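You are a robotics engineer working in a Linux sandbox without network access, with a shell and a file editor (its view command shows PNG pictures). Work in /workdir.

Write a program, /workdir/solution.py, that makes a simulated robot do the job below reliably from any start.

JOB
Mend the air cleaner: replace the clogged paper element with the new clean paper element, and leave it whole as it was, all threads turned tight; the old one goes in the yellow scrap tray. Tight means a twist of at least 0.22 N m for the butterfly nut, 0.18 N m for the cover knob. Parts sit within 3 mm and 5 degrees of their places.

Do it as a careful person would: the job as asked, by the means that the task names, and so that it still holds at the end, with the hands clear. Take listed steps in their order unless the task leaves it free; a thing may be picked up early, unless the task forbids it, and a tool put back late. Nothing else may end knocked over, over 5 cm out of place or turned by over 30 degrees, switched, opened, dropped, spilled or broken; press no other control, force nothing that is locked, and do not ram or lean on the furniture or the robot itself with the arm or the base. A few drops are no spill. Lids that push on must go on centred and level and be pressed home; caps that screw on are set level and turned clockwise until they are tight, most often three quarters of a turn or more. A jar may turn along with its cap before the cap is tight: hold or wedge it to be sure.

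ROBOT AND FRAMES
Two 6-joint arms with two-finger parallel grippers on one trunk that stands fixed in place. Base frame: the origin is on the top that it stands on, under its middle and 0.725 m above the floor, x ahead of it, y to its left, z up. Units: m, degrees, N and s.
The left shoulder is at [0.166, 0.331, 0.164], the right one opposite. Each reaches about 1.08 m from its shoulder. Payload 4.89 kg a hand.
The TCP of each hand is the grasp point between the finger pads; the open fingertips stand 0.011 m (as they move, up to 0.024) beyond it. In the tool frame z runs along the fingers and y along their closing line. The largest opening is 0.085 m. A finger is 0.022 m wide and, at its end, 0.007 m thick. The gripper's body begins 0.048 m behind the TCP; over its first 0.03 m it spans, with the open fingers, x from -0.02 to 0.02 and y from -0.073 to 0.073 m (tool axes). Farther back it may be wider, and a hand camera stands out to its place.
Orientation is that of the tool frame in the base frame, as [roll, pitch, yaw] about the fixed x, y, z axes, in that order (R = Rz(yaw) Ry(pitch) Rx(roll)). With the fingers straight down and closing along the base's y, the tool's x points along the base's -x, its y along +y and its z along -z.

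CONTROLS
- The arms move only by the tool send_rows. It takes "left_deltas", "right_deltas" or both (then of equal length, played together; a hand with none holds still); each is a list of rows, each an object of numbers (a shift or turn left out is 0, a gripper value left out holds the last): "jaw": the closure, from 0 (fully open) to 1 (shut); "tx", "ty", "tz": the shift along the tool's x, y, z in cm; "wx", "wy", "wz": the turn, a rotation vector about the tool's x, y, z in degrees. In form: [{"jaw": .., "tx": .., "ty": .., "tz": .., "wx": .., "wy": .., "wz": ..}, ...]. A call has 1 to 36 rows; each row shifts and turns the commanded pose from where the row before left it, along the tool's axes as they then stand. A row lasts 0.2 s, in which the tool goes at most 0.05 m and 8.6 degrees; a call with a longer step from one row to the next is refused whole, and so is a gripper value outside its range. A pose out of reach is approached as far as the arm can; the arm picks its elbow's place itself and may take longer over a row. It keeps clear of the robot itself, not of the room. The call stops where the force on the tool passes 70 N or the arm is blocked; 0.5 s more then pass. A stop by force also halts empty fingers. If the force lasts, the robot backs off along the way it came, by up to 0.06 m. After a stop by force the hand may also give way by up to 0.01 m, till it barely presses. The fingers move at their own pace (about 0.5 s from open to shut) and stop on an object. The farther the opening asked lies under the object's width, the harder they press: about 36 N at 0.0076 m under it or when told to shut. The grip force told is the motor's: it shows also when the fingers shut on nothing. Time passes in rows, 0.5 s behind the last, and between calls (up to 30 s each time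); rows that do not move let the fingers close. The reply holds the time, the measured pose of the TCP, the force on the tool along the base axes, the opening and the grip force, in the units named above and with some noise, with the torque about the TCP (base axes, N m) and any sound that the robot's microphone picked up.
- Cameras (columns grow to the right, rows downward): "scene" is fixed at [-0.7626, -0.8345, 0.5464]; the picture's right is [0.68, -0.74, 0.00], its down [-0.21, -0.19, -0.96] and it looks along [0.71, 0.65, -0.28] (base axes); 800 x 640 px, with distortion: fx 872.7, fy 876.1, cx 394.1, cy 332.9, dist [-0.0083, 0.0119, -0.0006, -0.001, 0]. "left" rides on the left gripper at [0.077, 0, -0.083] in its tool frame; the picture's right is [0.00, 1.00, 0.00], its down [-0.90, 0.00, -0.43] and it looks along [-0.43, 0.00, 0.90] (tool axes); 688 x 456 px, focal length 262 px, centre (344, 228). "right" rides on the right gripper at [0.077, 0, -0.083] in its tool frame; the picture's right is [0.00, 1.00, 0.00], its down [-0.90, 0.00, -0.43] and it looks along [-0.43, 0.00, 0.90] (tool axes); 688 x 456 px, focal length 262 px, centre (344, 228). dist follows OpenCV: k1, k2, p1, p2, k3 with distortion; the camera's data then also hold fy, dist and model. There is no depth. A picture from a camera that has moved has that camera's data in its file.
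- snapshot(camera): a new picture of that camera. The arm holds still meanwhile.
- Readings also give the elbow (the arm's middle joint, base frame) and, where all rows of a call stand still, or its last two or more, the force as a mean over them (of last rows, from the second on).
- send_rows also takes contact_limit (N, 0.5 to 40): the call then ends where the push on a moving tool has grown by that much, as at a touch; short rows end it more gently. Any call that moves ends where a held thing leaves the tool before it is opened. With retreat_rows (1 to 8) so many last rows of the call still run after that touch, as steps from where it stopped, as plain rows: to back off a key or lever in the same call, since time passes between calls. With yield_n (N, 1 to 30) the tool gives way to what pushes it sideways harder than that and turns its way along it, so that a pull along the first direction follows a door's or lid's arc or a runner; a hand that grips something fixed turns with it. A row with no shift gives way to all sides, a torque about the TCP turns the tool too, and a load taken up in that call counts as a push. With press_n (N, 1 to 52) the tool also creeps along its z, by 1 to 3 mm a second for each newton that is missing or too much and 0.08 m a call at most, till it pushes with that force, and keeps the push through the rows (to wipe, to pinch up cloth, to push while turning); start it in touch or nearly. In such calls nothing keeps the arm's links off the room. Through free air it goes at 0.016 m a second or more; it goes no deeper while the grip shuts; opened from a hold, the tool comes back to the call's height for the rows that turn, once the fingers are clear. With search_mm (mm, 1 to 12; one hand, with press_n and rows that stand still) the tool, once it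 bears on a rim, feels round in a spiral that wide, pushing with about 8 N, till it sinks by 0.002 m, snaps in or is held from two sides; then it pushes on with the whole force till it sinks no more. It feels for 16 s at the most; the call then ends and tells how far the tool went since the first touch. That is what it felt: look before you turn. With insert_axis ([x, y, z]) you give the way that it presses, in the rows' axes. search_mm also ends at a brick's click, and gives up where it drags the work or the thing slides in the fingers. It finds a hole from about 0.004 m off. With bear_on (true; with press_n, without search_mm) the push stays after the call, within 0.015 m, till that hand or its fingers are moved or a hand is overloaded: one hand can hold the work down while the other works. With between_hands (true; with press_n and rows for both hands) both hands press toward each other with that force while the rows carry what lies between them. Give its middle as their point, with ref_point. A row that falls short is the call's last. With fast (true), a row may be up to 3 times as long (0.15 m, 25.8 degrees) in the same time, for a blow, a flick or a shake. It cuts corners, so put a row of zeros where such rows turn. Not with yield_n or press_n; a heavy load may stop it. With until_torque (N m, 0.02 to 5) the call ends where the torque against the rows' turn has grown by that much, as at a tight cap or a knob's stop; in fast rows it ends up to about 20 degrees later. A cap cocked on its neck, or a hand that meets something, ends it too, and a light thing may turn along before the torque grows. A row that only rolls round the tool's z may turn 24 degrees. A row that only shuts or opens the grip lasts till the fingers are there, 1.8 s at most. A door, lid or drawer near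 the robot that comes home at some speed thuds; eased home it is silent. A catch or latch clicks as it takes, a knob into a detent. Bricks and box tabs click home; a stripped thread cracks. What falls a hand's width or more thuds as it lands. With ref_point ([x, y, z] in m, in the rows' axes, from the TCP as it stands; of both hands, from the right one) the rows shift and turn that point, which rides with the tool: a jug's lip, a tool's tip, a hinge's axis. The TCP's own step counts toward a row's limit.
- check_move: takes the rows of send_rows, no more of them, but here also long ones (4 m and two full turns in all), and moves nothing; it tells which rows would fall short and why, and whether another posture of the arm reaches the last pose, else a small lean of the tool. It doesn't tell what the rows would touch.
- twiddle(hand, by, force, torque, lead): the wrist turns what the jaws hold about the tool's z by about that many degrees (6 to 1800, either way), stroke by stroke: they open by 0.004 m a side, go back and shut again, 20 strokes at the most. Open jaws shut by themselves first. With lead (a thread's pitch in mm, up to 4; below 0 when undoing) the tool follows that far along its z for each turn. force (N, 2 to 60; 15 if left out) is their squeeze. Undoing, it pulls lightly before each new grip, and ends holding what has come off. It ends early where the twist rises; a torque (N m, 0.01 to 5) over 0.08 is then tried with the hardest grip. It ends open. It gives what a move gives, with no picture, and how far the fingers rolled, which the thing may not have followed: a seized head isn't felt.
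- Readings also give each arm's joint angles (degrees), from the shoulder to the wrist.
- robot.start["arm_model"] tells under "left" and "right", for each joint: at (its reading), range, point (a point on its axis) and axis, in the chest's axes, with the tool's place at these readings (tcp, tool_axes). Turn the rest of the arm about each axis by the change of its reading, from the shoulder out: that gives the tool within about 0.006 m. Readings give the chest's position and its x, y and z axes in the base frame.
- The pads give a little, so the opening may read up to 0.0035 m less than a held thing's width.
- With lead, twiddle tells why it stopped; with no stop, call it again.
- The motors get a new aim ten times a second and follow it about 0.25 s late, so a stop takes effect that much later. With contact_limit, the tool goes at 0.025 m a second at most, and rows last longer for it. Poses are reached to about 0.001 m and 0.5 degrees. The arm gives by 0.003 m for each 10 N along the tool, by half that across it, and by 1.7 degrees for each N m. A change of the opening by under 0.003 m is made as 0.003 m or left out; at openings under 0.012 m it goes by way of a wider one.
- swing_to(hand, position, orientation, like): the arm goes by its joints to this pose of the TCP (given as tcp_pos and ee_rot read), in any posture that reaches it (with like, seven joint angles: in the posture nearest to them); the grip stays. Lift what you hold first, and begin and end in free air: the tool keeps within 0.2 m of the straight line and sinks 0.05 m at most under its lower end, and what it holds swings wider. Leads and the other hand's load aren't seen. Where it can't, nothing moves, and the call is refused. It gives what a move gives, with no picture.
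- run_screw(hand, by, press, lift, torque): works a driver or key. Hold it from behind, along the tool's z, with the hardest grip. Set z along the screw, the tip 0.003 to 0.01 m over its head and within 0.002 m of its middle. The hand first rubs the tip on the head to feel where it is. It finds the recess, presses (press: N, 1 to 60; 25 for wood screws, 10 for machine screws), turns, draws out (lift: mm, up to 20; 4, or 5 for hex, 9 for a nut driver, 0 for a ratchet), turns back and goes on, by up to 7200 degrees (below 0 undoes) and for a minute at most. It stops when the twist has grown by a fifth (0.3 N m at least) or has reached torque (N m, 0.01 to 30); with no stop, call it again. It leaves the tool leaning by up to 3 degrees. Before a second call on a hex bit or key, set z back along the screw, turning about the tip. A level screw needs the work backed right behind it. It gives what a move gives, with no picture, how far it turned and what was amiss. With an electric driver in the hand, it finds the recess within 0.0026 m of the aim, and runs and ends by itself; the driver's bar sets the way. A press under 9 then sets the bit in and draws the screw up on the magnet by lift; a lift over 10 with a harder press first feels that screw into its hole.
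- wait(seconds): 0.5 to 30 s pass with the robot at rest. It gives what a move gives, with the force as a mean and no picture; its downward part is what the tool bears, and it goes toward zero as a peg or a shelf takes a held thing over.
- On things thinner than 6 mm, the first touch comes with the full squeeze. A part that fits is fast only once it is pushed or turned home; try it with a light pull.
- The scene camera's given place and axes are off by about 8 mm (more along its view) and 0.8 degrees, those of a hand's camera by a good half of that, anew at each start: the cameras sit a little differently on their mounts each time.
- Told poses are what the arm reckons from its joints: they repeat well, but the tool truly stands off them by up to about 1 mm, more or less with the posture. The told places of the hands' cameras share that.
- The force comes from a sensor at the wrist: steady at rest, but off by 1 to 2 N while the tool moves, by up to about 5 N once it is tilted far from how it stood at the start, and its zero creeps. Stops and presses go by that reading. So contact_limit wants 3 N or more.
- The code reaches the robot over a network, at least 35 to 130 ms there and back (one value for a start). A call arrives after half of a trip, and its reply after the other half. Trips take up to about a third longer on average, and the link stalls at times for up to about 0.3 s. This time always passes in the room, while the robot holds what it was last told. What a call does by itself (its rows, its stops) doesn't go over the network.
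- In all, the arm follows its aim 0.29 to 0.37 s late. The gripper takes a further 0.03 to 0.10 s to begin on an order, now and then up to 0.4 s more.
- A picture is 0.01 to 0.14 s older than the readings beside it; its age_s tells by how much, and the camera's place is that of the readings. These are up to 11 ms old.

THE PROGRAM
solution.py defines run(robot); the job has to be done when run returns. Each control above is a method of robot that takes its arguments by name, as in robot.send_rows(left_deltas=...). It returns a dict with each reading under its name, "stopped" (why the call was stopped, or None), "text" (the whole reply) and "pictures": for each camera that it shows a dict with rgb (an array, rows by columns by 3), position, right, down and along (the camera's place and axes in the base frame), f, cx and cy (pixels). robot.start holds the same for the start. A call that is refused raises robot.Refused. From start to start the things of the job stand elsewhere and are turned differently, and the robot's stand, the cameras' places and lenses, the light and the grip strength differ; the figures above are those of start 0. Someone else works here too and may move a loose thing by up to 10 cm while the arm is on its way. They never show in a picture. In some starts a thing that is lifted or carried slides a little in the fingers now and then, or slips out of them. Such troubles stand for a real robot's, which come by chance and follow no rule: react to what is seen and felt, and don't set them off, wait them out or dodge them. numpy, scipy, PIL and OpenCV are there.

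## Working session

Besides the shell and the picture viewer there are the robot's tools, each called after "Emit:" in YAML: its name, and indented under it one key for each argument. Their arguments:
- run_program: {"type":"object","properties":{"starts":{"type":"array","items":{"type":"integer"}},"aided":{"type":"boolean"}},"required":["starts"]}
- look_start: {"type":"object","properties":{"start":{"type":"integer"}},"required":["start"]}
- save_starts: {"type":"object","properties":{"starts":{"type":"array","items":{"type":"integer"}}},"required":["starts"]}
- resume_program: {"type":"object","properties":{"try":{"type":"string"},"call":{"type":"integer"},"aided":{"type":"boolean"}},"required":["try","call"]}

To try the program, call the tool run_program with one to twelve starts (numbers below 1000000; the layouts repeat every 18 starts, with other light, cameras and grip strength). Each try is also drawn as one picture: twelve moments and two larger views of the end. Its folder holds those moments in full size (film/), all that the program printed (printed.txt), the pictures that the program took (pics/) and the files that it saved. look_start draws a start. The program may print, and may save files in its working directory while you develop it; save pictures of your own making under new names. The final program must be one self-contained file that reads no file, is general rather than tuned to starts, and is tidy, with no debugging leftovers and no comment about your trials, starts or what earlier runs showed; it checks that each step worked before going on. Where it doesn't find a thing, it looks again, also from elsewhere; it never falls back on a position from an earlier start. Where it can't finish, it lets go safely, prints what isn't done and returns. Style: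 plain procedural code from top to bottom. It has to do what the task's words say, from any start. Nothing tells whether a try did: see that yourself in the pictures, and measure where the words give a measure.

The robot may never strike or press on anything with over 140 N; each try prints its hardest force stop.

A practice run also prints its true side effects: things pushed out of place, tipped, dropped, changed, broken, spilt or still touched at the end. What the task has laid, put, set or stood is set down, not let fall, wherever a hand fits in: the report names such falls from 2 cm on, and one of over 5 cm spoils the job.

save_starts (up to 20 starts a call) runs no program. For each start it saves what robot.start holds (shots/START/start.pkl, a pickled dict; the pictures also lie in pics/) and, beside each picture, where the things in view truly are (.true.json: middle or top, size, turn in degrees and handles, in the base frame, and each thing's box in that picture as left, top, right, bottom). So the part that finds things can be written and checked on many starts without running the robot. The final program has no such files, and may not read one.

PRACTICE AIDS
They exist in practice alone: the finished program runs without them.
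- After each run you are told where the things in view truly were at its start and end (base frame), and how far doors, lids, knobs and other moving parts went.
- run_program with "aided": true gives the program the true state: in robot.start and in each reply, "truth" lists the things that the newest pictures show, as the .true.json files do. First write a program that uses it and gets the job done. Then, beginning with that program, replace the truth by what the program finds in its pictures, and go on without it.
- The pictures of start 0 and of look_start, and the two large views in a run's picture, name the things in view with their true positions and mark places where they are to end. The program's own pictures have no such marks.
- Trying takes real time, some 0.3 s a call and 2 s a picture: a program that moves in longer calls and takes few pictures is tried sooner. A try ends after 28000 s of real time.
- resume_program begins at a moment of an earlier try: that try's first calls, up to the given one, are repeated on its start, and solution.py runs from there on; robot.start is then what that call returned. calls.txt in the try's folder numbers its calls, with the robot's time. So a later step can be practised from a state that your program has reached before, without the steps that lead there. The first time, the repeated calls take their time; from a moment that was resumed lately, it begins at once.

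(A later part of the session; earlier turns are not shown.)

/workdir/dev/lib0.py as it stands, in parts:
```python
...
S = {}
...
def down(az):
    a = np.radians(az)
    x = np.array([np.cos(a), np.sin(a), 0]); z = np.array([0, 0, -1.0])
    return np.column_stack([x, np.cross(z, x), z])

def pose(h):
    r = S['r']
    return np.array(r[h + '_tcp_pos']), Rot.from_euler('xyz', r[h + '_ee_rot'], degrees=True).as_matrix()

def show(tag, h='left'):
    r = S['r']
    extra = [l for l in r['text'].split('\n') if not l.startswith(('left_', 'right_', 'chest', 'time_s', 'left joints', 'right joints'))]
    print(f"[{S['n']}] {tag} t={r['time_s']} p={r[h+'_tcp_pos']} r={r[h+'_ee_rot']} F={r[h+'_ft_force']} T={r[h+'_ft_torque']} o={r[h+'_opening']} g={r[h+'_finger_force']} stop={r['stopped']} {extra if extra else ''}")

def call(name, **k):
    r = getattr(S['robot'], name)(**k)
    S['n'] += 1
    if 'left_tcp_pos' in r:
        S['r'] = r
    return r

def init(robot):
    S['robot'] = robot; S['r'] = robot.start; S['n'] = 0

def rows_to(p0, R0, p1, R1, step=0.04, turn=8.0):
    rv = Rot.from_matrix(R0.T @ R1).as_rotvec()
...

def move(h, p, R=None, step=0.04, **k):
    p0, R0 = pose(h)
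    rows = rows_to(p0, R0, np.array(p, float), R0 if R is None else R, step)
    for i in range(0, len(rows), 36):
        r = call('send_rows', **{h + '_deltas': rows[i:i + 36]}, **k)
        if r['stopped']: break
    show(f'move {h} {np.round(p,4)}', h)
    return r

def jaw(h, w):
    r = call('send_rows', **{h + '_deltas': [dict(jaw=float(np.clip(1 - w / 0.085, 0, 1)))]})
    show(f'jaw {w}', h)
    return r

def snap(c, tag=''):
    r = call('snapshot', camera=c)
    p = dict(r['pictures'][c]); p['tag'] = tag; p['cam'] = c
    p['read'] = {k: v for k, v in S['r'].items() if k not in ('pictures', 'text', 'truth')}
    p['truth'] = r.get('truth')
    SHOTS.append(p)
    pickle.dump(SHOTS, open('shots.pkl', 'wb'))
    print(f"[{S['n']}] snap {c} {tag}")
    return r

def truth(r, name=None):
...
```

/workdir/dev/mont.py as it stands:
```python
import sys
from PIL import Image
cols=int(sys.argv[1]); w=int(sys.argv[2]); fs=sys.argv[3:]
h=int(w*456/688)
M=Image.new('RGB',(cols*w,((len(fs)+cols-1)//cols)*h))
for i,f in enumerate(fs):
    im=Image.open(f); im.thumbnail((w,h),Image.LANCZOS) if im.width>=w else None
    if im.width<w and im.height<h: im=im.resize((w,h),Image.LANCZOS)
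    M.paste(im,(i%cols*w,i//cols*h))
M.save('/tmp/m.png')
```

View /tmp/m.png

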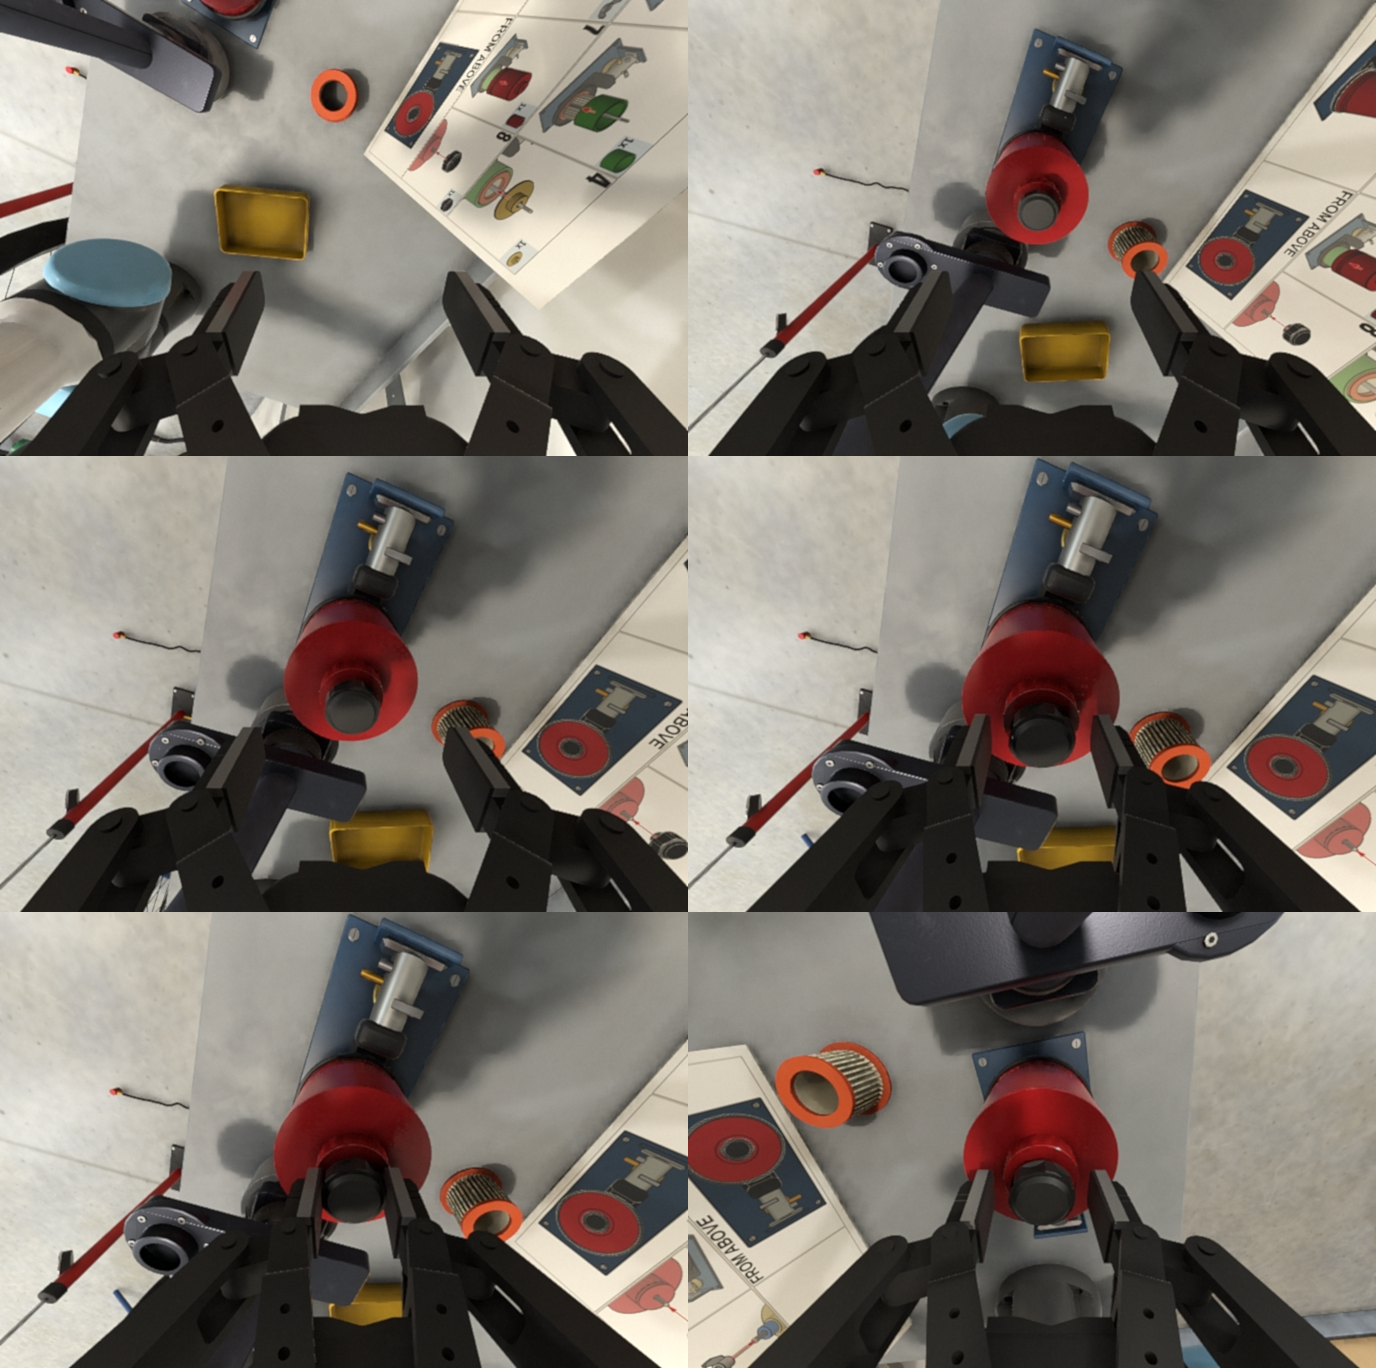

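```bash
cd /workdir/dev && sed -i "s/('left_', 'right_', 'chest', 'time_s')/('left_', 'right_', 'chest', 'time_s', 'left joints', 'right joints')/" lib0.py && cat > e2.py <<'EOF'

def run(robot):
    init(robot)
    for i in range(4):
        r = call('twiddle', hand='left', by=-1800, force=30, lead=-1.0); show('twiddle')
        print(truth(snap('left'), 'knob'))
        if r['left_finger_force'] > 3: break
    p, R = pose('left')
    move('left', p + [0, 0, 0.04], contact_limit=8)
    print(truth(snap('left'), 'knob'))
    move('left', [0.02, 0.12, 0.21], down(190))
    move('left', [0.02, 0.12, 0.21], down(110))
    call('wait', seconds=1); show('wait')
    call('send_rows', left_deltas=[{}]*3); show('still')
    for i in range(3):
        call('send_rows', left_deltas=[dict(tx=1.0)]); show('+x')
        call('send_rows', left_deltas=[dict(tx=-1.0)]); show('-x')
    for i in range(6):
        call('send_rows', left_deltas=[dict(tx=0.03)]); show('+x .3mm')
    for i in range(3):
        move('left', [0.02, 0.12, 0.21], down(110))
    move('left', [0.12, 0.0, 0.21], down(110))
    move('left', [0.33, -0.08, 0.10], down(110))
    move('left', [0.33, -0.08, 0.04], down(110))
    move('left', [0.33, -0.08, 0.02], down(110), contact_limit=4)
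    jaw('left', 0.05)
    print(truth(snap('left'), 'knob'))
    move('left', [0.33, -0.08, 0.10], down(110))
    snap('left')
    move('left', [0.15, 0.0, 0.21], down(110))
    move('left', [0.02, 0.12, 0.21], down(110))
    jaw('left', 0.06)
    truth(snap('left'))
    move('left', [0.02, 0.12, 0.14], down(110), contact_limit=5)
    jaw('left', 0.0)
    snap('left')
    move('left', [0.02, 0.12, 0.28], down(110), contact_limit=10)
    snap('left')
    move('left', [0.15, 0.0, 0.28], down(110))
    move('left', [0.35, -0.2, 0.20], down(110))
    move('left', [0.35, -0.2, 0.13], down(110))
    move('left', [0.35, -0.2, 0.10], down(110), contact_limit=4)
    jaw('left', 0.06)
    move('left', [0.35, -0.2, 0.21], down(110))
    move('left', [0.15, 0.0, 0.21], down(110))
    move('left', [0.02, 0.12, 0.21], down(110))
    jaw('left', 0.085)
    snap('left')
    move('left', [0.02, 0.12, 0.16], down(110))
    truth(snap('left'))
    snap('scene')
EOF
cat lib0.py e2.py > ../solution.py
```

```text
(no output)
```

Emit:
resume_program:
  try: "runs/002_start0"
  call: 14
  aided: true

```text
start 0: the program ran to its end; ended at 279 s after 55 calls; force stops 0; side effects: none; picture: runs/003_start0/film.png
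truly, at the start (base frame, m): clean paper element middle [0.191, 0.065, 0.026], turned 109.0 degrees; cleaner cover middle [0.02, 0.12, 0.081], turned -90.0 degrees; cover knob middle [0.02, 0.12, 0.146], turned -90.0 degrees; air scrap top [0.181, -0.168, 0.004], turned 24.0 degrees
truly, at the end (base frame, m): clean paper element middle [0.191, 0.065, 0.026], turned 109.0 degrees; foam sleeve middle [0.02, 0.12, 0.053], turned -90.0 degrees; element lid middle [0.02, 0.12, 0.085], turned -90.0 degrees; rubber seal middle [0.02, 0.12, 0.095], turned -90.0 degrees; cleaner cover middle [0.35, -0.2, 0.055], turned -90.0 degrees; butterfly nut middle [0.02, 0.12, 0.108], turned -90.0 degrees; cover knob middle [0.33, -0.08, 0.01], turned -91.0 degrees; air scrap top [0.181, -0.168, 0.004], turned 24.0 degrees; yellow scrap tray middle [0.181, -0.168, 0.015], turned 24.0 degrees; air cleaner leaflet middle [0.377, 0.222, 0.133], turned -90.0 degrees
 row 1 (left hand): the force on the tool changed by as much as was asked; the commanded pose now lies on the row's line, as far along as the tool got"]
[47] jaw 0.06 t=270.4 p=[0.3497, -0.2005, 0.1174] r=[180.0, 0.0, 109.9] F=[0.8, 0.5, -0.8] T=[-0.06, 0.12, -0.01] o=0.0609 g=0.1 stop=None 
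[48] move left [ 0.35 -0.2   0.21] t=271.8 p=[0.3498, -0.199, 0.2109] r=[180.0, 0.0, 109.9] F=[0.9, 0.0, 0.1] T=[0.02, 0.13, 0.0] o=0.0609 g=0.0 stop=None 
[49] move left [0.15 0.   0.21] t=274.3 p=[0.1493, -0.0011, 0.2092] r=[180.0, 0.0, 109.9] F=[0.5, -0.4, 0.4] T=[0.08, 0.08, 0.0] o=0.0609 g=0.0 stop=None 
[50] move left [0.02 0.12 0.21] t=276.0 p=[0.0197, 0.1193, 0.21] r=[179.9, 0.2, 110.4] F=[0.0, 1.0, -0.5] T=[-0.11, 0.02, -0.01] o=0.0609 g=0.1 stop=None 
[51] jaw 0.085 t=277.2 p=[0.0197, 0.1192, 0.21] r=[180.0, 0.1, 110.4] F=[0.5, 1.0, -0.6] T=[-0.11, 0.08, 0.0] o=0.0852 g=0.1 stop=None 
[52] snap left 
[53] move left [0.02 0.12 0.16] t=278.5 p=[0.0197, 0.1198, 0.1601] r=[179.9, -0.2, 109.8] F=[0.6, 0.6, 1.5] T=[-0.1, 0.1, 0.0] o=0.0852 g=0.1 stop=None 
[54] snap left 
    {'name': 'clean paper element', 'centre': [0.191, 0.065, 0.026], 'size': [0.07, 0.07, 0.052], 'yaw': 109.0, 'tilt': 0, 'foot_top_z': [0.0, 0.052]}
    {'name': 'foam sleeve', 'centre': [0.02, 0.12, 0.053], 'size': [0.071, 0.071, 0.046], 'yaw': -90.0, 'tilt': 0, 'foot_top_z': [0.03, 0.076]}
    {'name': 'element lid', 'centre': [0.02, 0.12, 0.085], 'size': [0.066, 0.066, 0.013], 'yaw': -90.0, 'tilt': 0, 'foot_top_z': [0.078, 0.091]}
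    {'name': 'rubber seal', 'centre': [0.02, 0.12, 0.095], 'size': [0.022, 0.022, 0.009], 'yaw': -90.0, 'tilt': 0, 'foot_top_z': [0.091, 0.1]}
    {'name': 'cleaner cover', 'centre': [0.35, -0.2, 0.055], 'size': [0.09, 0.09, 0.11], 'yaw': -90.0, 'tilt': 0, 'foot_top_z': [0.0, 0.11]}
    {'name': 'butterfly nut', 'centre': [0.02, 0.12, 0.108], 'size': [0.038, 0.017, 0.017], 'yaw': -90.0, 'tilt': 0, 'foot_top_z': [0.1, 0.117]}
    {'name': 'cover knob', 'centre': [0.33, -0.08, 0.01], 'size': [0.032, 0.03, 0.019], 'yaw': -91.0, 'tilt': 0, 'foot_top_z': [0.0, 0.019]}
    {'name': 'air scrap', 'top': [0.181, -0.168, 0.004], 'size': [0.144, 0.114], 'yaw': 24.0}
    {'name': 'yellow scrap tray', 'centre': [0.181, -0.168, 0.015], 'size': [0.15, 0.12, 0.03], 'yaw': 24.0, 'tilt': 0, 'foot_top_z': [0.0, 0.03]}
    {'name': 'air cleaner leaflet', 'centre': [0.377, 0.222, 0.133], 'size': [0.42, 0.193, 0.265], 'yaw': -90.0, 'tilt': 0, 'foot_top_z': [0.0, 0.265]}
[55] snap scene
```

```bash
cd /workdir; cut -c1-260 runs/003_start0/printed.txt | head -52; ls runs/003_start0/pics/*.png; python3 dev/mont.py 2 688 $(ls runs/003_start0/pics/*left.png | tail -6)
```

```text
[1] twiddle t=149.8 p=[0.0201, 0.12, 0.1661] r=[-180.0, 0.1, -100.6] F=[0.8, 0.0, 0.2] T=[0.01, 0.12, 0.0] o=0.0476 g=0.0 stop=None ['fingers rolled: -720.0', 'strokes: 5']
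[2] snap left 
{'name': 'cover knob', 'centre': [0.02, 0.12, 0.149], 'size': [0.032, 0.03, 0.019], 'yaw': 58.0, 'tilt': 0, 'foot_top_z': [0.14, 0.159]}
[3] twiddle t=210.6 p=[0.0201, 0.1202, 0.1723] r=[179.8, -0.2, -101.1] F=[1.2, 1.0, -1.0] T=[-0.11, 0.17, -0.01] o=0.032 g=35.5 stop=it has come off its thread and is still held ['fingers rolled: -720.0', 'strokes: 5', 'stopped: it has come off its thread and 
[4] snap left 
{'name': 'cover knob', 'centre': [0.02, 0.12, 0.155], 'size': [0.032, 0.03, 0.019], 'yaw': 59.0, 'tilt': 0, 'foot_top_z': [0.146, 0.165]}
[5] move left [0.0201 0.1202 0.2123] t=213.1 p=[0.0198, 0.1204, 0.2125] r=[179.8, -0.2, -101.1] F=[0.8, 0.8, 0.5] T=[-0.11, 0.1, 0.0] o=0.032 g=35.2 stop=None 
[6] snap left 
{'name': 'cover knob', 'centre': [0.02, 0.12, 0.195], 'size': [0.032, 0.03, 0.019], 'yaw': 59.0, 'tilt': 0, 'foot_top_z': [0.186, 0.205]}
[7] move left [0.02 0.12 0.21] t=215.8 p=[0.0198, 0.1202, 0.2103] r=[179.9, -0.2, -169.7] F=[0.9, 0.5, 0.3] T=[-0.04, 0.12, 0.0] o=0.032 g=35.6 stop=None 
[8] move left [0.02 0.12 0.21] t=218.8 p=[0.0198, 0.12, 0.2098] r=[180.0, 0.1, 109.8] F=[0.9, 0.3, -0.6] T=[-0.06, 0.13, 0.0] o=0.032 g=35.3 stop=None 
[9] wait t=220.4 p=[0.0198, 0.12, 0.2098] r=[-180.0, 0.1, 109.9] F=[1.1, 0.3, -0.5] T=[-0.04, 0.15, 0.0] o=0.032 g=35.8 stop=None 
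[10] still t=221.8 p=[0.0198, 0.12, 0.2098] r=[-180.0, 0.1, 109.9] F=[0.9, 0.5, -0.5] T=[-0.08, 0.12, 0.0] o=0.032 g=35.4 stop=None 
[11] +x t=222.7 p=[0.0166, 0.1296, 0.2094] r=[-180.0, 0.1, 109.9] F=[0.2, 0.3, -0.1] T=[-0.02, 0.05, -0.01] o=0.032 g=35.4 stop=None 
[12] -x t=223.7 p=[0.0198, 0.1198, 0.2096] r=[-180.0, 0.1, 109.9] F=[0.3, 0.1, -0.3] T=[0.0, 0.04, 0.0] o=0.032 g=35.7 stop=None 
[13] +x t=224.7 p=[0.0169, 0.1293, 0.2092] r=[-180.0, 0.1, 109.9] F=[0.8, 0.6, -0.5] T=[-0.07, 0.12, 0.01] o=0.032 g=35.8 stop=None 
[14] -x t=225.6 p=[0.0199, 0.1196, 0.2093] r=[-180.0, 0.1, 109.9] F=[0.5, 1.0, -0.1] T=[-0.14, 0.11, 0.02] o=0.032 g=35.0 stop=None 
[15] +x t=226.6 p=[0.0167, 0.1294, 0.2099] r=[-180.0, 0.1, 109.9] F=[0.7, 0.0, 0.0] T=[0.01, 0.11, -0.01] o=0.032 g=35.3 stop=None 
[16] -x t=227.6 p=[0.0198, 0.1197, 0.2096] r=[-180.0, 0.1, 109.9] F=[0.9, 0.7, 0.4] T=[-0.09, 0.14, -0.01] o=0.032 g=35.4 stop=None 
[17] +x .3mm t=228.5 p=[0.0197, 0.1199, 0.2095] r=[-180.0, 0.1, 109.9] F=[0.7, 1.0, 0.2] T=[-0.12, 0.11, 0.0] o=0.032 g=35.5 stop=None 
[18] +x .3mm t=229.5 p=[0.0197, 0.1199, 0.2095] r=[-180.0, 0.1, 109.9] F=[0.8, 1.1, 0.2] T=[-0.14, 0.12, -0.01] o=0.032 g=35.2 stop=None 
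[19] +x .3mm t=230.4 p=[0.0199, 0.1212, 0.2093] r=[-180.0, 0.1, 109.9] F=[0.9, 0.5, 0.0] T=[-0.06, 0.12, -0.02] o=0.032 g=35.7 stop=None 
[20] +x .3mm t=231.4 p=[0.0199, 0.1212, 0.2093] r=[-180.0, 0.1, 109.9] F=[0.8, 0.8, -0.2] T=[-0.1, 0.12, -0.02] o=0.032 g=35.5 stop=None 
[21] +x .3mm t=232.4 p=[0.0199, 0.1212, 0.2093] r=[-180.0, 0.1, 109.9] F=[0.9, 0.9, -0.1] T=[-0.11, 0.13, -0.01] o=0.032 g=35.1 stop=None 
[22] +x .3mm t=233.3 p=[0.0199, 0.1212, 0.2093] r=[-180.0, 0.1, 109.9] F=[0.7, 1.1, 0.3] T=[-0.15, 0.09, -0.01] o=0.032 g=35.6 stop=None 
[23] move left [0.02 0.12 0.21] t=234.3 p=[0.0189, 0.1205, 0.2104] r=[-180.0, 0.1, 109.9] F=[1.0, 0.0, 0.3] T=[0.02, 0.15, -0.01] o=0.032 g=35.4 stop=None 
[24] move left [0.02 0.12 0.21] t=235.3 p=[0.0204, 0.1206, 0.2102] r=[-180.0, 0.1, 109.9] F=[1.1, 0.6, -0.2] T=[-0.07, 0.16, -0.01] o=0.032 g=35.7 stop=None 
[25] move left [0.02 0.12 0.21] t=236.2 p=[0.0204, 0.1191, 0.2103] r=[-180.0, 0.1, 109.9] F=[0.7, 0.8, 0.0] T=[-0.13, 0.11, 0.01] o=0.032 g=35.4 stop=None 
[26] move left [0.12 0.   0.21] t=237.8 p=[0.1204, 0.0001, 0.209] r=[-179.9, -0.4, 110.4] F=[0.8, 0.7, 0.5] T=[-0.08, 0.12, 0.0] o=0.032 g=35.6 stop=None 
[27] move left [ 0.33 -0.08  0.1 ] t=240.0 p=[0.3305, -0.0805, 0.1017] r=[179.8, 0.1, 109.9] F=[0.5, 0.8, 0.1] T=[-0.1, 0.08, 0.02] o=0.032 g=35.7 stop=None 
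[28] move left [ 0.33 -0.08  0.04] t=241.1 p=[0.3294, -0.08, 0.04] r=[179.8, 0.2, 109.9] F=[1.5, 0.8, -0.2] T=[-0.1, 0.23, -0.01] o=0.032 g=35.6 stop=None 
[29] move left [ 0.33 -0.08  0.02] t=242.8 p=[0.3295, -0.0802, 0.0265] r=[179.8, 0.1, 109.9] F=[0.7, 0.2, 1.1] T=[-0.04, 0.11, 0.02] o=0.032 g=35.6 stop=stopped in row 1 (left hand): the force on the tool changed by as much as was asked; the commanded pose now
[30] jaw 0.05 t=243.9 p=[0.3295, -0.0802, 0.0264] r=[179.8, 0.1, 109.9] F=[0.7, 0.2, 0.3] T=[-0.01, 0.1, 0.02] o=0.0503 g=0.1 stop=None 
[31] snap left 
{'name': 'cover knob', 'centre': [0.33, -0.08, 0.01], 'size': [0.032, 0.03, 0.019], 'yaw': -91.0, 'tilt': 0, 'foot_top_z': [0.0, 0.019]}
[32] move left [ 0.33 -0.08  0.1 ] t=245.2 p=[0.3305, -0.0796, 0.0999] r=[-179.6, 0.0, 109.9] F=[0.4, 0.5, -0.1] T=[-0.08, 0.09, 0.0] o=0.0503 g=0.0 stop=None 
[33] snap left 
[34] move left [0.15 0.   0.21] t=247.3 p=[0.1496, -0.0015, 0.2105] r=[179.9, 0.0, 109.9] F=[0.4, 1.1, 0.0] T=[-0.1, 0.07, 0.0] o=0.0503 g=0.0 stop=None 
[35] move left [0.02 0.12 0.21] t=249.1 p=[0.0198, 0.1198, 0.2094] r=[179.9, 0.0, 110.4] F=[1.7, 0.9, 0.3] T=[-0.12, 0.24, 0.01] o=0.0503 g=0.1 stop=None 
[36] jaw 0.06 t=250.2 p=[0.0198, 0.1197, 0.2094] r=[-180.0, -0.1, 110.4] F=[1.7, 0.9, 0.3] T=[-0.12, 0.23, 0.02] o=0.0604 g=0.0 stop=None 
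[37] snap left 
    {'name': 'clean paper element', 'centre': [0.191, 0.065, 0.026], 'size': [0.07, 0.07, 0.052], 'yaw': 109.0, 'tilt': 0, 'foot_top_z': [0.0, 0.052]}
    {'name': 'cleaner cover', 'centre': [0.02, 0.12, 0.081], 'size': [0.09, 0.09, 0.11], 'yaw': -90.0, 'tilt': 0, 'foot_top_z': [0.026, 0.136]}
    {'name': 'cover knob', 'centre': [0.33, -0.08, 0.01], 'size': [0.032, 0.03, 0.019], 'yaw': -91.0, 'tilt': 0, 'foot_top_z': [0.0, 0.019]}
    {'name': 'air scrap', 'top': [0.181, -0.168, 0.004], 'size': [0.144, 0.114], 'yaw': 24.0}
    {'name': 'air cleaner leaflet', 'centre': [0.377, 0.222, 0.133], 'size': [0.42, 0.193, 0.265], 'yaw': -90.0, 'tilt': 0, 'foot_top_z': [0.0, 0.265]}
    {'name': 'yellow scrap tray', 'centre': [0.181, -0.168, 0.015], 'size': [0.15, 0.12, 0.03], 'yaw': 24.0, 'tilt': 0, 'foot_top_z': [0.0, 0.03]}
[38] move left [0.02 0.12 0.14] t=253.9 p=[0.0203, 0.1199, 0.1405] r=[180.0, -0.2, 109.9] F=[1.0, 0.5, 0.7] T=[-0.05, 0.16, 0.0] o=0.0604 g=0.1 stop=None 
[39] jaw 0.0 t=255.7 p=[0.0199, 0.1197, 0.1436] r=[-180.0, 0.0, 109.9] F=[0.2, 3.4, 9.5] T=[-0.05, 0.22, 0.0] o=0.0393 g=35.6 stop=None 
[40] snap left 
[41] move left [0.02 0.12 0.28] t=262.0 p=[0.0198, 0.1207, 0.2766] r=[-180.0, 0.0, 109.9] F=[0.8, 1.2, -0.4] T=[-0.16, 0.13, -0.01] o=0.0393 g=35.5 stop=None 
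[42] snap left 
runs/003_start0/pics/021_left.png
runs/003_start0/pics/024_left.png
runs/003_start0/pics/026_left.png
runs/003_start0/pics/053_left.png
runs/003_start0/pics/055_left.png
runs/003_start0/pics/060_left.png
runs/003_start0/pics/063_left.png
runs/003_start0/pics/066_left.png
runs/003_start0/pics/077_left.png
runs/003_start0/pics/079_left.png
runs/003_start0/pics/080_scene.png
```

View /tmp/m.png

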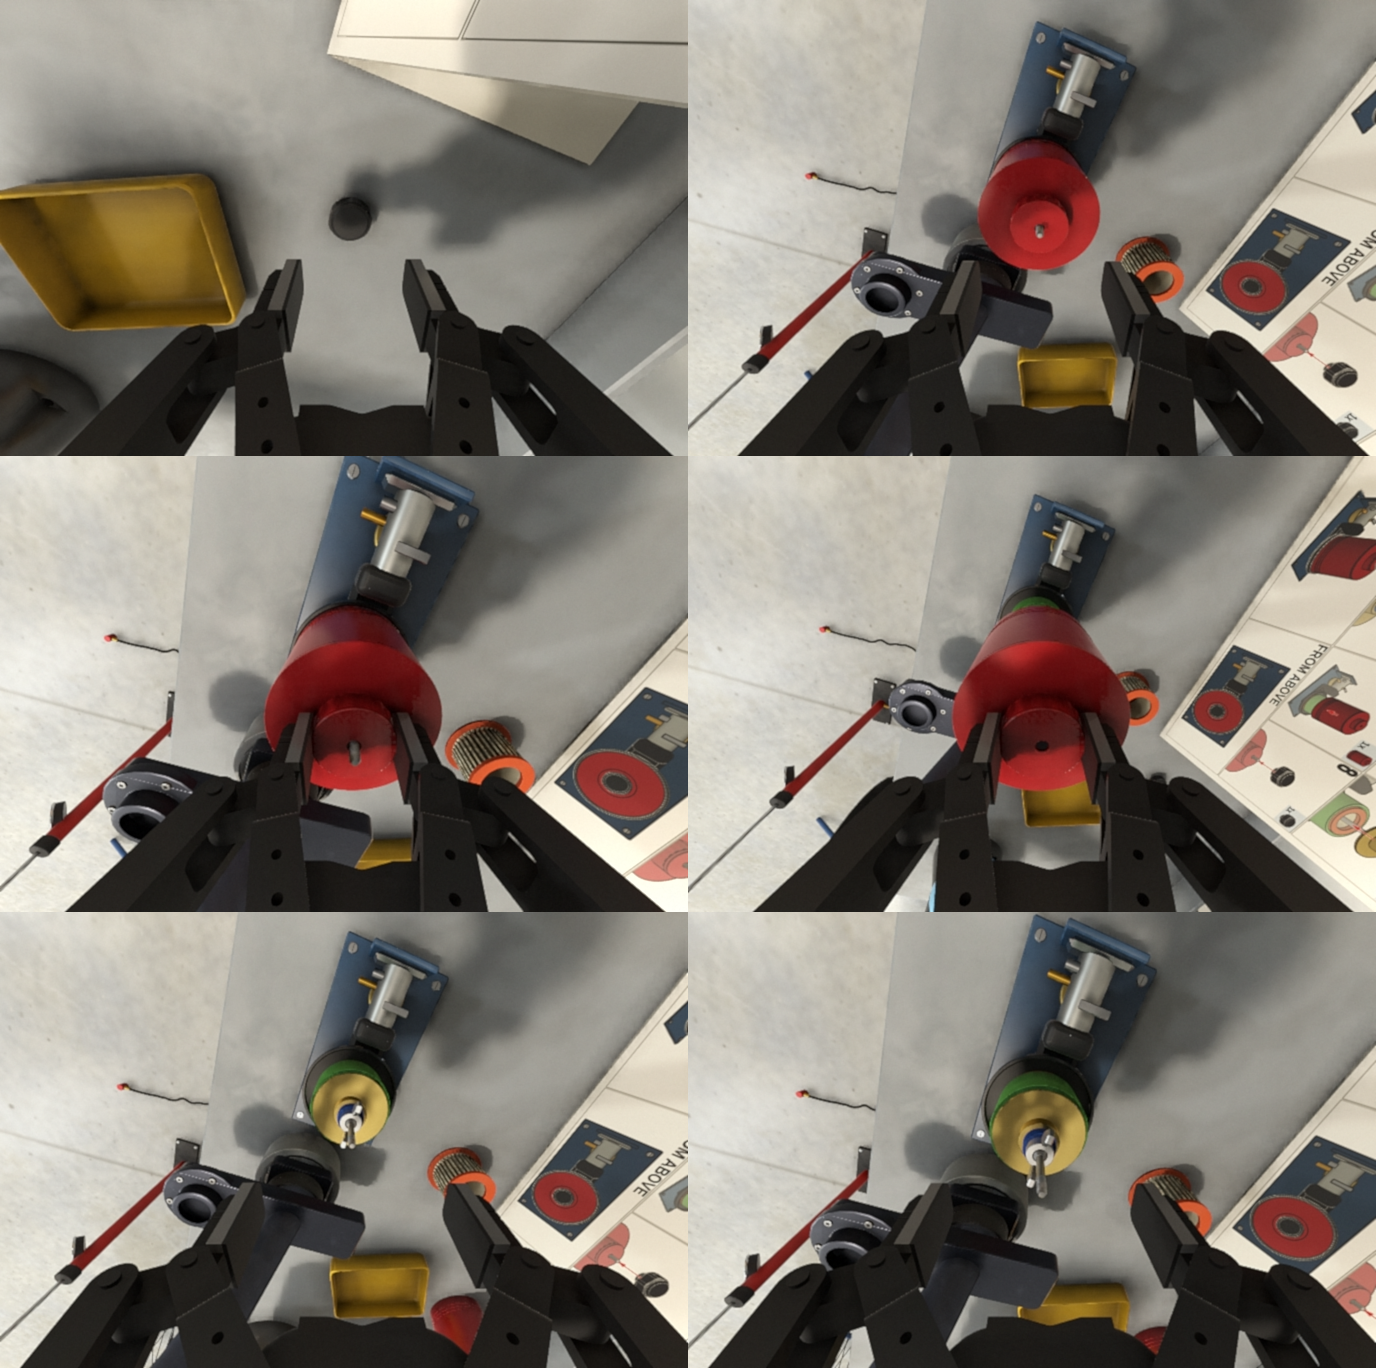

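```bash
cd /workdir/dev && python3 - <<'EOF'
s=open('lib0.py').read()
s=s.replace("S['n'] = 0\n","S['n'] = 0\n    S['cmd'] = {h: pose(h) for h in ('left', 'right')}\n")
a=s.index('def move('); b=s.index('def jaw(')
s=s[:a]+'''def move(h, p, R=None, step=0.04, quiet=False, **k):
    p0, R0 = S['cmd'][h]
    p = np.array(p, float); R = R0 if R is None else R
    rows = rows_to(p0, R0, p, R, step)
    for i in range(0, len(rows), 36):
        r = call('send_rows', **{h + '_deltas': rows[i:i + 36]}, **k)
        if r['stopped']: break
    if r['stopped']:
        d = (p - p0) / np.linalg.norm(p - p0)
        p1 = p0 + d * ((pose(h)[0] - p0) @ d)
        S['cmd'][h] = (p1, R)
    else:
        S['cmd'][h] = (p, R)
    if not quiet or r['stopped']: show(f'move {h} {np.round(p,4)}', h)
    return r

def go(h, *ps, R=None):
    for p in ps: move(h, p, R, quiet=True)

'''+s[b:]
s=s.replace("stop={r['stopped']}","stop={str(r['stopped'])[:70]}")
s=s.replace('''    print(f"[{S['n']}] snap {c} {tag}")\n''','')
s+='''
def tr(name, cam='left'):
    r = snap(cam, name)
    for n in name.split(','):
        x = truth(r, n)
        print(f"[{S['n']}]   ", n, x and (x['centre'], x['size'], x['yaw'], x['tilt'], x['foot_top_z']))
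'''
open('lib0.py','w').write(s)
EOF
cat > e3.py <<'EOF'

def aim(h, target, az, pitch, dist):
    # tool z pitched from straight down toward -az
    R = down(az) @ Rot.from_euler('y', -pitch, degrees=True).as_matrix()
    along = R @ np.array([-0.43, 0, 0.903])
    cam = np.array(target) - dist * along
    return cam - R @ np.array([0.077, 0, -0.083]), R

def run(robot):
    init(robot)
    r = robot.check_move(left_deltas=[dict(tz=1.0), dict(tx=40)])
    print({k: v for k, v in r.items() if k not in ('truth', 'pictures')})
    go('left', [0.02, 0.12, 0.21], R=down(20))
    snap('left')
    go('left', [0.02, 0.12, 0.15], R=down(0))
    snap('left')
    p, R = aim('right', [0.02, 0.12, 0.11], -45, 50, 0.18)
    print(p)
    go('right', [0.35, -0.15, 0.35], R=down(90))
    go('right', [0.30, -0.1, 0.35], R=down(50)); print(S['r']['right_joint angles'])
    go('right', [0.30, -0.1, 0.35], R=down(170))
    R = down(135) @ Rot.from_euler('y', 90, degrees=True).as_matrix()
    p0, R0 = S['cmd']['right']
    for az in (-45, -20):
        p, R = aim('right', [0.02, 0.12, 0.11], az, 50, 0.18)
        rows = rows_to(p0, R0, p0, down(-100), 1, 200) + rows_to(p0, down(-100), p, R, 0.1, 30)
        print(robot.check_move(right_deltas=rows)['text'])
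    go('right', [0.30, -0.1, 0.35], R=down(-100))
    p, R = aim('right', [0.02, 0.12, 0.11], -30, 50, 0.19)
    move('right', p + [0, 0, 0.1], R); print(S['r']['right_joint angles'])
    move('right', p, R); print(S['r']['right_joint angles'])
    snap('right'); snap('scene')
    jaw('left', 0.035)
    move('left', [0.02, 0.12, 0.1255], contact_limit=5)
    jaw('left', 0.0)
    snap('right'); tr('nut')
EOF
cat lib0.py e3.py > ../solution.py
```

```text
(no output)
```

Emit:
resume_program:
  try: "runs/003_start0"
  call: 67
  aided: true

```text
start 0: the program ran to its end; ended at 305 s after 20 calls; force stops 1, the hardest at 89 N; side effects: air seal is still touched; picture: runs/004_start0/film.png
truly, at the start (base frame, m): clean paper element middle [0.191, 0.065, 0.026], turned 109.0 degrees; cleaner cover middle [0.02, 0.12, 0.081], turned -90.0 degrees; cover knob middle [0.02, 0.12, 0.146], turned -90.0 degrees; air scrap top [0.181, -0.168, 0.004], turned 24.0 degrees
truly, at the end (base frame, m): clean paper element middle [0.191, 0.065, 0.026], turned 109.0 degrees; foam sleeve middle [0.02, 0.12, 0.053], turned -90.0 degrees; element lid middle [0.02, 0.121, 0.084], turned -90.0 degrees; rubber seal middle [0.02, 0.121, 0.095], turned -91.0 degrees; cleaner cover middle [0.35, -0.2, 0.055], turned -90.0 degrees; butterfly nut middle [0.02, 0.12, 0.108], turned -90.0 degrees; clogged paper element middle [0.02, 0.12, 0.052], turned -90.0 degrees; air cleaner leaflet middle [0.377, 0.222, 0.133], turned -90.0 degrees
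{'stopped': None, 'text': "left hand would fall short: row 2 (row 2: the arm would meet the robot's body; short by 0.259 m and 0.0 degrees; no clear posture reaches the last pose from here; it does with the tool turned by [10.0, -28.0, 0.0] degrees about the base axes)", 'left hand would fall short': "row 2 (row 2: the arm would meet the robot's body; short by 0.259 m and 0.0 degrees; no clear posture reaches the last pose from here; it does with the tool turned by [10.0, -28.0, 0.0] degrees about the base axes)"}
[0.06326665 0.07673335 0.16082091]
[33.6, -15.6, 0.0, 102.8, 87.2, 90.2, 163.6]
every row is in reach
every row is in reach
[9] move right [0.0814 0.0846 0.2633] t=298.9 p=[0.0885, 0.0828, 0.2666] r=[-178.9, 49.3, -30.4] F=[19.6, -4.2, 7.5] T=[-0.07, -0.45, -0.64] o=0.0864 g=2.3 stop=None 
[48.1, -5.1, 0.0, 116.5, 99.9, 41.7, -106.2]
[10] move right [0.0814 0.0846 0.1633] t=300.2 p=[0.0948, 0.0891, 0.229] r=[-171.3, 49.7, -25.0] F=[-0.2, 1.0, 3.2] T=[-0.13, -0.12, 0.14] o=0.086 g=0.0 stop=stopped in row 3 (left hand): the force on the tool passed its limit a ['stops so far: 1, the hardest at 89 N', 'stopped in row 3 (left hand): the force on the tool passed its limit at 89 N (the readings are from after the stop) (hand on the other arm); the commanded pose is now the measured one']
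[47.4, -3.1, 0.0, 122.4, 111.8, 40.1, -107.1]
[13] jaw 0.035 t=301.8 p=[0.0075, 0.1263, 0.1266] r=[-178.1, 4.5, -0.4] F=[0.8, 0.9, 0.5] T=[-0.11, 0.09, 0.0] o=0.0355 g=0.2 stop=None ['stops so far: 1, the hardest at 89 N']
[14] move left [0.02   0.12   0.1255] t=303.4 p=[0.0064, 0.1272, 0.1151] r=[-178.1, 4.5, -0.4] F=[0.2, 1.1, 1.9] T=[-0.03, 0.05, 0.0] o=0.0355 g=0.0 stop=stopped in row 1 (left hand): the force on the tool changed by as much ['stops so far: 1, the hardest at 89 N', "stopped in row 1 (left hand): the force on the tool changed by as much as was asked; the commanded pose now lies on the row's line, as far along as the tool got"]
[15] jaw 0.0 t=304.5 p=[0.0065, 0.1207, 0.1161] r=[-179.1, 4.5, -0.7] F=[-0.1, -23.1, -0.2] T=[-0.38, 0.24, -0.14] o=0.0196 g=35.5 stop=None ['stops so far: 1, the hardest at 89 N']
[17]    nut ([0.02, 0.12, 0.108], [0.038, 0.017, 0.017], -90.0, 0, [0.1, 0.117])
```

```bash
cd /workdir; ls runs/004_start0/pics/*.png | tail -8; python3 - <<'EOF'
import pickle
from PIL import Image
s=pickle.load(open('runs/004_start0/shots.pkl','rb'))
M=Image.new('RGB',(1500,750))
M.paste(Image.fromarray(s[1]['rgb']).crop((275,160,425,310)).resize((750,750),Image.BICUBIC),(0,0))
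M.paste(Image.fromarray(s[3]['rgb']).resize((750,600),Image.BICUBIC),(750,0))
M.save('/tmp/m.png')
EOF
```

```text
runs/004_start0/pics/083_left.png
runs/004_start0/pics/085_left.png
runs/004_start0/pics/095_right.png
runs/004_start0/pics/096_scene.png
runs/004_start0/pics/100_right.png
runs/004_start0/pics/101_left.png
```

View /tmp/m.png

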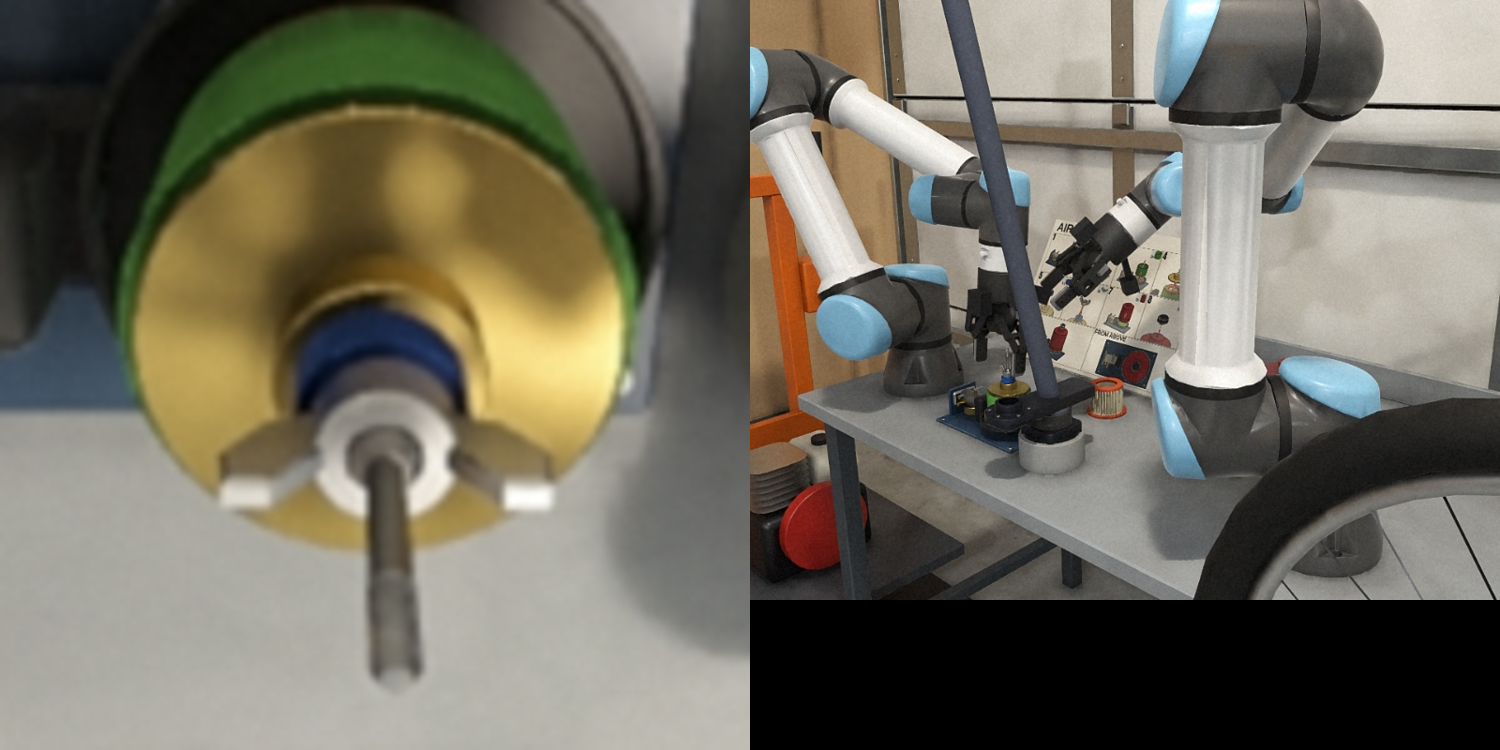

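```bash
cd /workdir/dev && cat > e4.py <<'EOF'

def run(robot):
    init(robot)
    L = 'left'; X, Y = 0.02, 0.12
    go(L, [X, Y, 0.16], R=down(90))
    jaw(L, 0.035)
    move(L, [X, Y, 0.1255], contact_limit=5)
    jaw(L, 0.0); tr('nut')
    for i in range(5):
        r = call('twiddle', hand=L, by=-1800, force=30, lead=-1.25); show('twiddle'); tr('nut')
        if r['left_finger_force'] > 3: break
    S['cmd'][L] = pose(L)
    move(L, [X, Y, 0.18], contact_limit=8); tr('nut')
    az = S['r']['left_ee_rot'][2]
    go(L, [X, Y, 0.21], R=down(110 + 0.5 * S['r']['left_joint angles'][6]))
    go(L, [X, Y, 0.21], [0.14, -0.03, 0.21], [0.14, -0.03, 0.04], R=down(90))
    move(L, [0.14, -0.03, 0.015], contact_limit=4)
    jaw(L, 0.04); tr('nut')
    go(L, [0.14, -0.03, 0.07]); snap(L, 'nut on table')
    go(L, [0.14, -0.03, 0.21], [X, Y, 0.21], [X, Y, 0.15]); tr('seal')
    move(L, [X, Y, 0.1165], contact_limit=5)
    jaw(L, 0.018); tr('seal')
    move(L, [X, Y, 0.18], contact_limit=15); tr('seal,lid')
    go(L, [X, Y, 0.21], [0.21, -0.04, 0.21], [0.21, -0.04, 0.04])
    move(L, [0.21, -0.04, 0.015], contact_limit=4)
    jaw(L, 0.045); tr('seal')
    go(L, [0.21, -0.04, 0.07]); snap(L, 'seal on table')
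    go(L, [0.21, -0.04, 0.21], [X, Y, 0.21], [X, Y, 0.15]); tr('lid')
    move(L, [X, Y, 0.107], contact_limit=5)
    jaw(L, 0.0); tr('lid')
    move(L, [X, Y, 0.18], contact_limit=15); tr('lid,foam,clogged')
    go(L, [X, Y, 0.21], [0.15, 0, 0.21], [0.29, -0.09, 0.21], [0.29, -0.09, 0.07], R=down(90))
    go(L, [0.42, -0.13, 0.2], [0.45, -0.14, 0.2])
    go(L, [0.27, -0.28, 0.2], [0.27, -0.28, 0.045])
    move(L, [0.27, -0.28, 0.015], contact_limit=4)
    jaw(L, 0.045); tr('lid')
    go(L, [0.27, -0.28, 0.07]); snap(L, 'lid on table')
    jaw(L, 0.085)
    go(L, [0.27, -0.28, 0.21], [0.15, 0, 0.21], [X, Y, 0.21], [X, Y, 0.15]); tr('foam,clogged')
    move(L, [X, Y, 0.07], contact_limit=5); tr('foam,clogged')
EOF
cat lib0.py e4.py > ../solution.py
```

```text
(no output)
```

Emit:
resume_program:
  try: "runs/003_start0"
  call: 67
  aided: true

```text
start 0: the program ran to its end; ended at 531 s after 69 calls; force stops 12, the hardest at 108 N; side effects: none; picture: runs/005_start0/film.png
truly, at the start (base frame, m): clean paper element middle [0.191, 0.065, 0.026], turned 109.0 degrees; cleaner cover middle [0.02, 0.12, 0.081], turned -90.0 degrees; cover knob middle [0.02, 0.12, 0.146], turned -90.0 degrees; air scrap top [0.181, -0.168, 0.004], turned 24.0 degrees
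truly, at the end (base frame, m): clean paper element middle [0.191, 0.065, 0.026], turned 109.0 degrees; foam sleeve middle [0.02, 0.12, 0.053], turned -90.0 degrees; element lid middle [0.019, 0.12, 0.085], turned -90.0 degrees; rubber seal middle [0.02, 0.12, 0.096], turned -85.0 degrees; cleaner cover middle [0.35, -0.2, 0.055], turned -90.0 degrees; butterfly nut middle [0.02, 0.12, 0.109], turned 81.0 degrees; cover knob middle [0.33, -0.08, 0.01], turned -91.0 degrees; clogged paper element middle [0.02, 0.12, 0.052], turned -90.0 degrees; air scrap top [0.181, -0.168, 0.004], turned 24.0 degrees; air cleaner leaflet middle [0.377, 0.222, 0.133], turned -90.0 degrees
m after the stop); the commanded pose is now the measured one']
[55] move left [ 0.27 -0.28  0.2 ] t=517.4 p=[0.0198, 0.1165, 0.1348] r=[-179.2, -4.8, 79.9] F=[-1.0, 3.0, -3.2] T=[-0.67, -0.34, -0.06] o=0.0048 g=35.8 stop=stopped in row 3 (left hand): the force on the tool passed its limit a ['stops so far: 11, the hardest at 108 N', 'stopped in row 3 (left hand): the force on the tool passed its limit at 93 N (the readings are from after the stop); the commanded pose is now the measured one']
[56] move left [ 0.27  -0.28   0.045] t=518.4 p=[0.0197, 0.1163, 0.1347] r=[-179.4, -5.4, 79.9] F=[-1.3, 0.9, -2.0] T=[0.13, -0.18, 0.01] o=0.0048 g=36.3 stop=stopped in row 2 (left hand): the force on the tool passed its limit a ['stops so far: 12, the hardest at 108 N', 'stopped in row 2 (left hand): the force on the tool passed its limit at 84 N (the readings are from after the stop); the commanded pose is now the measured one']
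[57] move left [ 0.27  -0.28   0.015] t=519.4 p=[0.0197, 0.1163, 0.1347] r=[-179.4, -5.4, 79.9] F=[-1.1, 1.0, -1.3] T=[-0.08, -0.17, -0.05] o=0.0048 g=35.9 stop=stopped in row 1 (left hand): the force on the tool changed by as much ['stops so far: 12, the hardest at 108 N', "stopped in row 1 (left hand): the force on the tool changed by as much as was asked; the commanded pose now lies on the row's line, as far along as the tool got"]
[58] jaw 0.045 t=520.8 p=[0.0198, 0.1162, 0.1346] r=[-179.1, -5.4, 79.8] F=[0.4, -0.6, -0.6] T=[0.11, 0.06, 0.0] o=0.0444 g=0.0 stop=None ['stops so far: 12, the hardest at 108 N']
[59]    lid ([0.019, 0.12, 0.085], [0.066, 0.066, 0.013], -90.0, 0, [0.078, 0.091])
[62] jaw 0.085 t=524.2 p=[0.0568, 0.0249, 0.1122] r=[-179.1, -5.4, 79.8] F=[0.2, 0.1, 0.1] T=[0.01, 0.06, -0.01] o=0.0852 g=0.0 stop=None ['stops so far: 12, the hardest at 108 N']
[67]    foam ([0.02, 0.12, 0.053], [0.071, 0.071, 0.046], -90.0, 0, [0.03, 0.076])
[67]    clogged ([0.02, 0.12, 0.052], [0.07, 0.07, 0.052], -90.0, 0, [0.026, 0.078])
[68] move left [0.02 0.12 0.07] t=530.4 p=[0.003, 0.254, 0.1475] r=[-179.1, -5.4, 79.8] F=[-0.3, 0.4, -0.2] T=[-0.04, -0.03, 0.01] o=0.0852 g=0.1 stop=None ["left hand out of reach, approached as far as the arm can: row 1 (row 1: the arm would meet the robot's body; short by 0.04 m and 0.0 degrees)", 'stops so far: 12, the hardest at 108 N']
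[69]    foam ([0.02, 0.12, 0.053], [0.071, 0.071, 0.046], -90.0, 0, [0.03, 0.076])
[69]    clogged ([0.02, 0.12, 0.052], [0.07, 0.07, 0.052], -90.0, 0, [0.026, 0.078])
```

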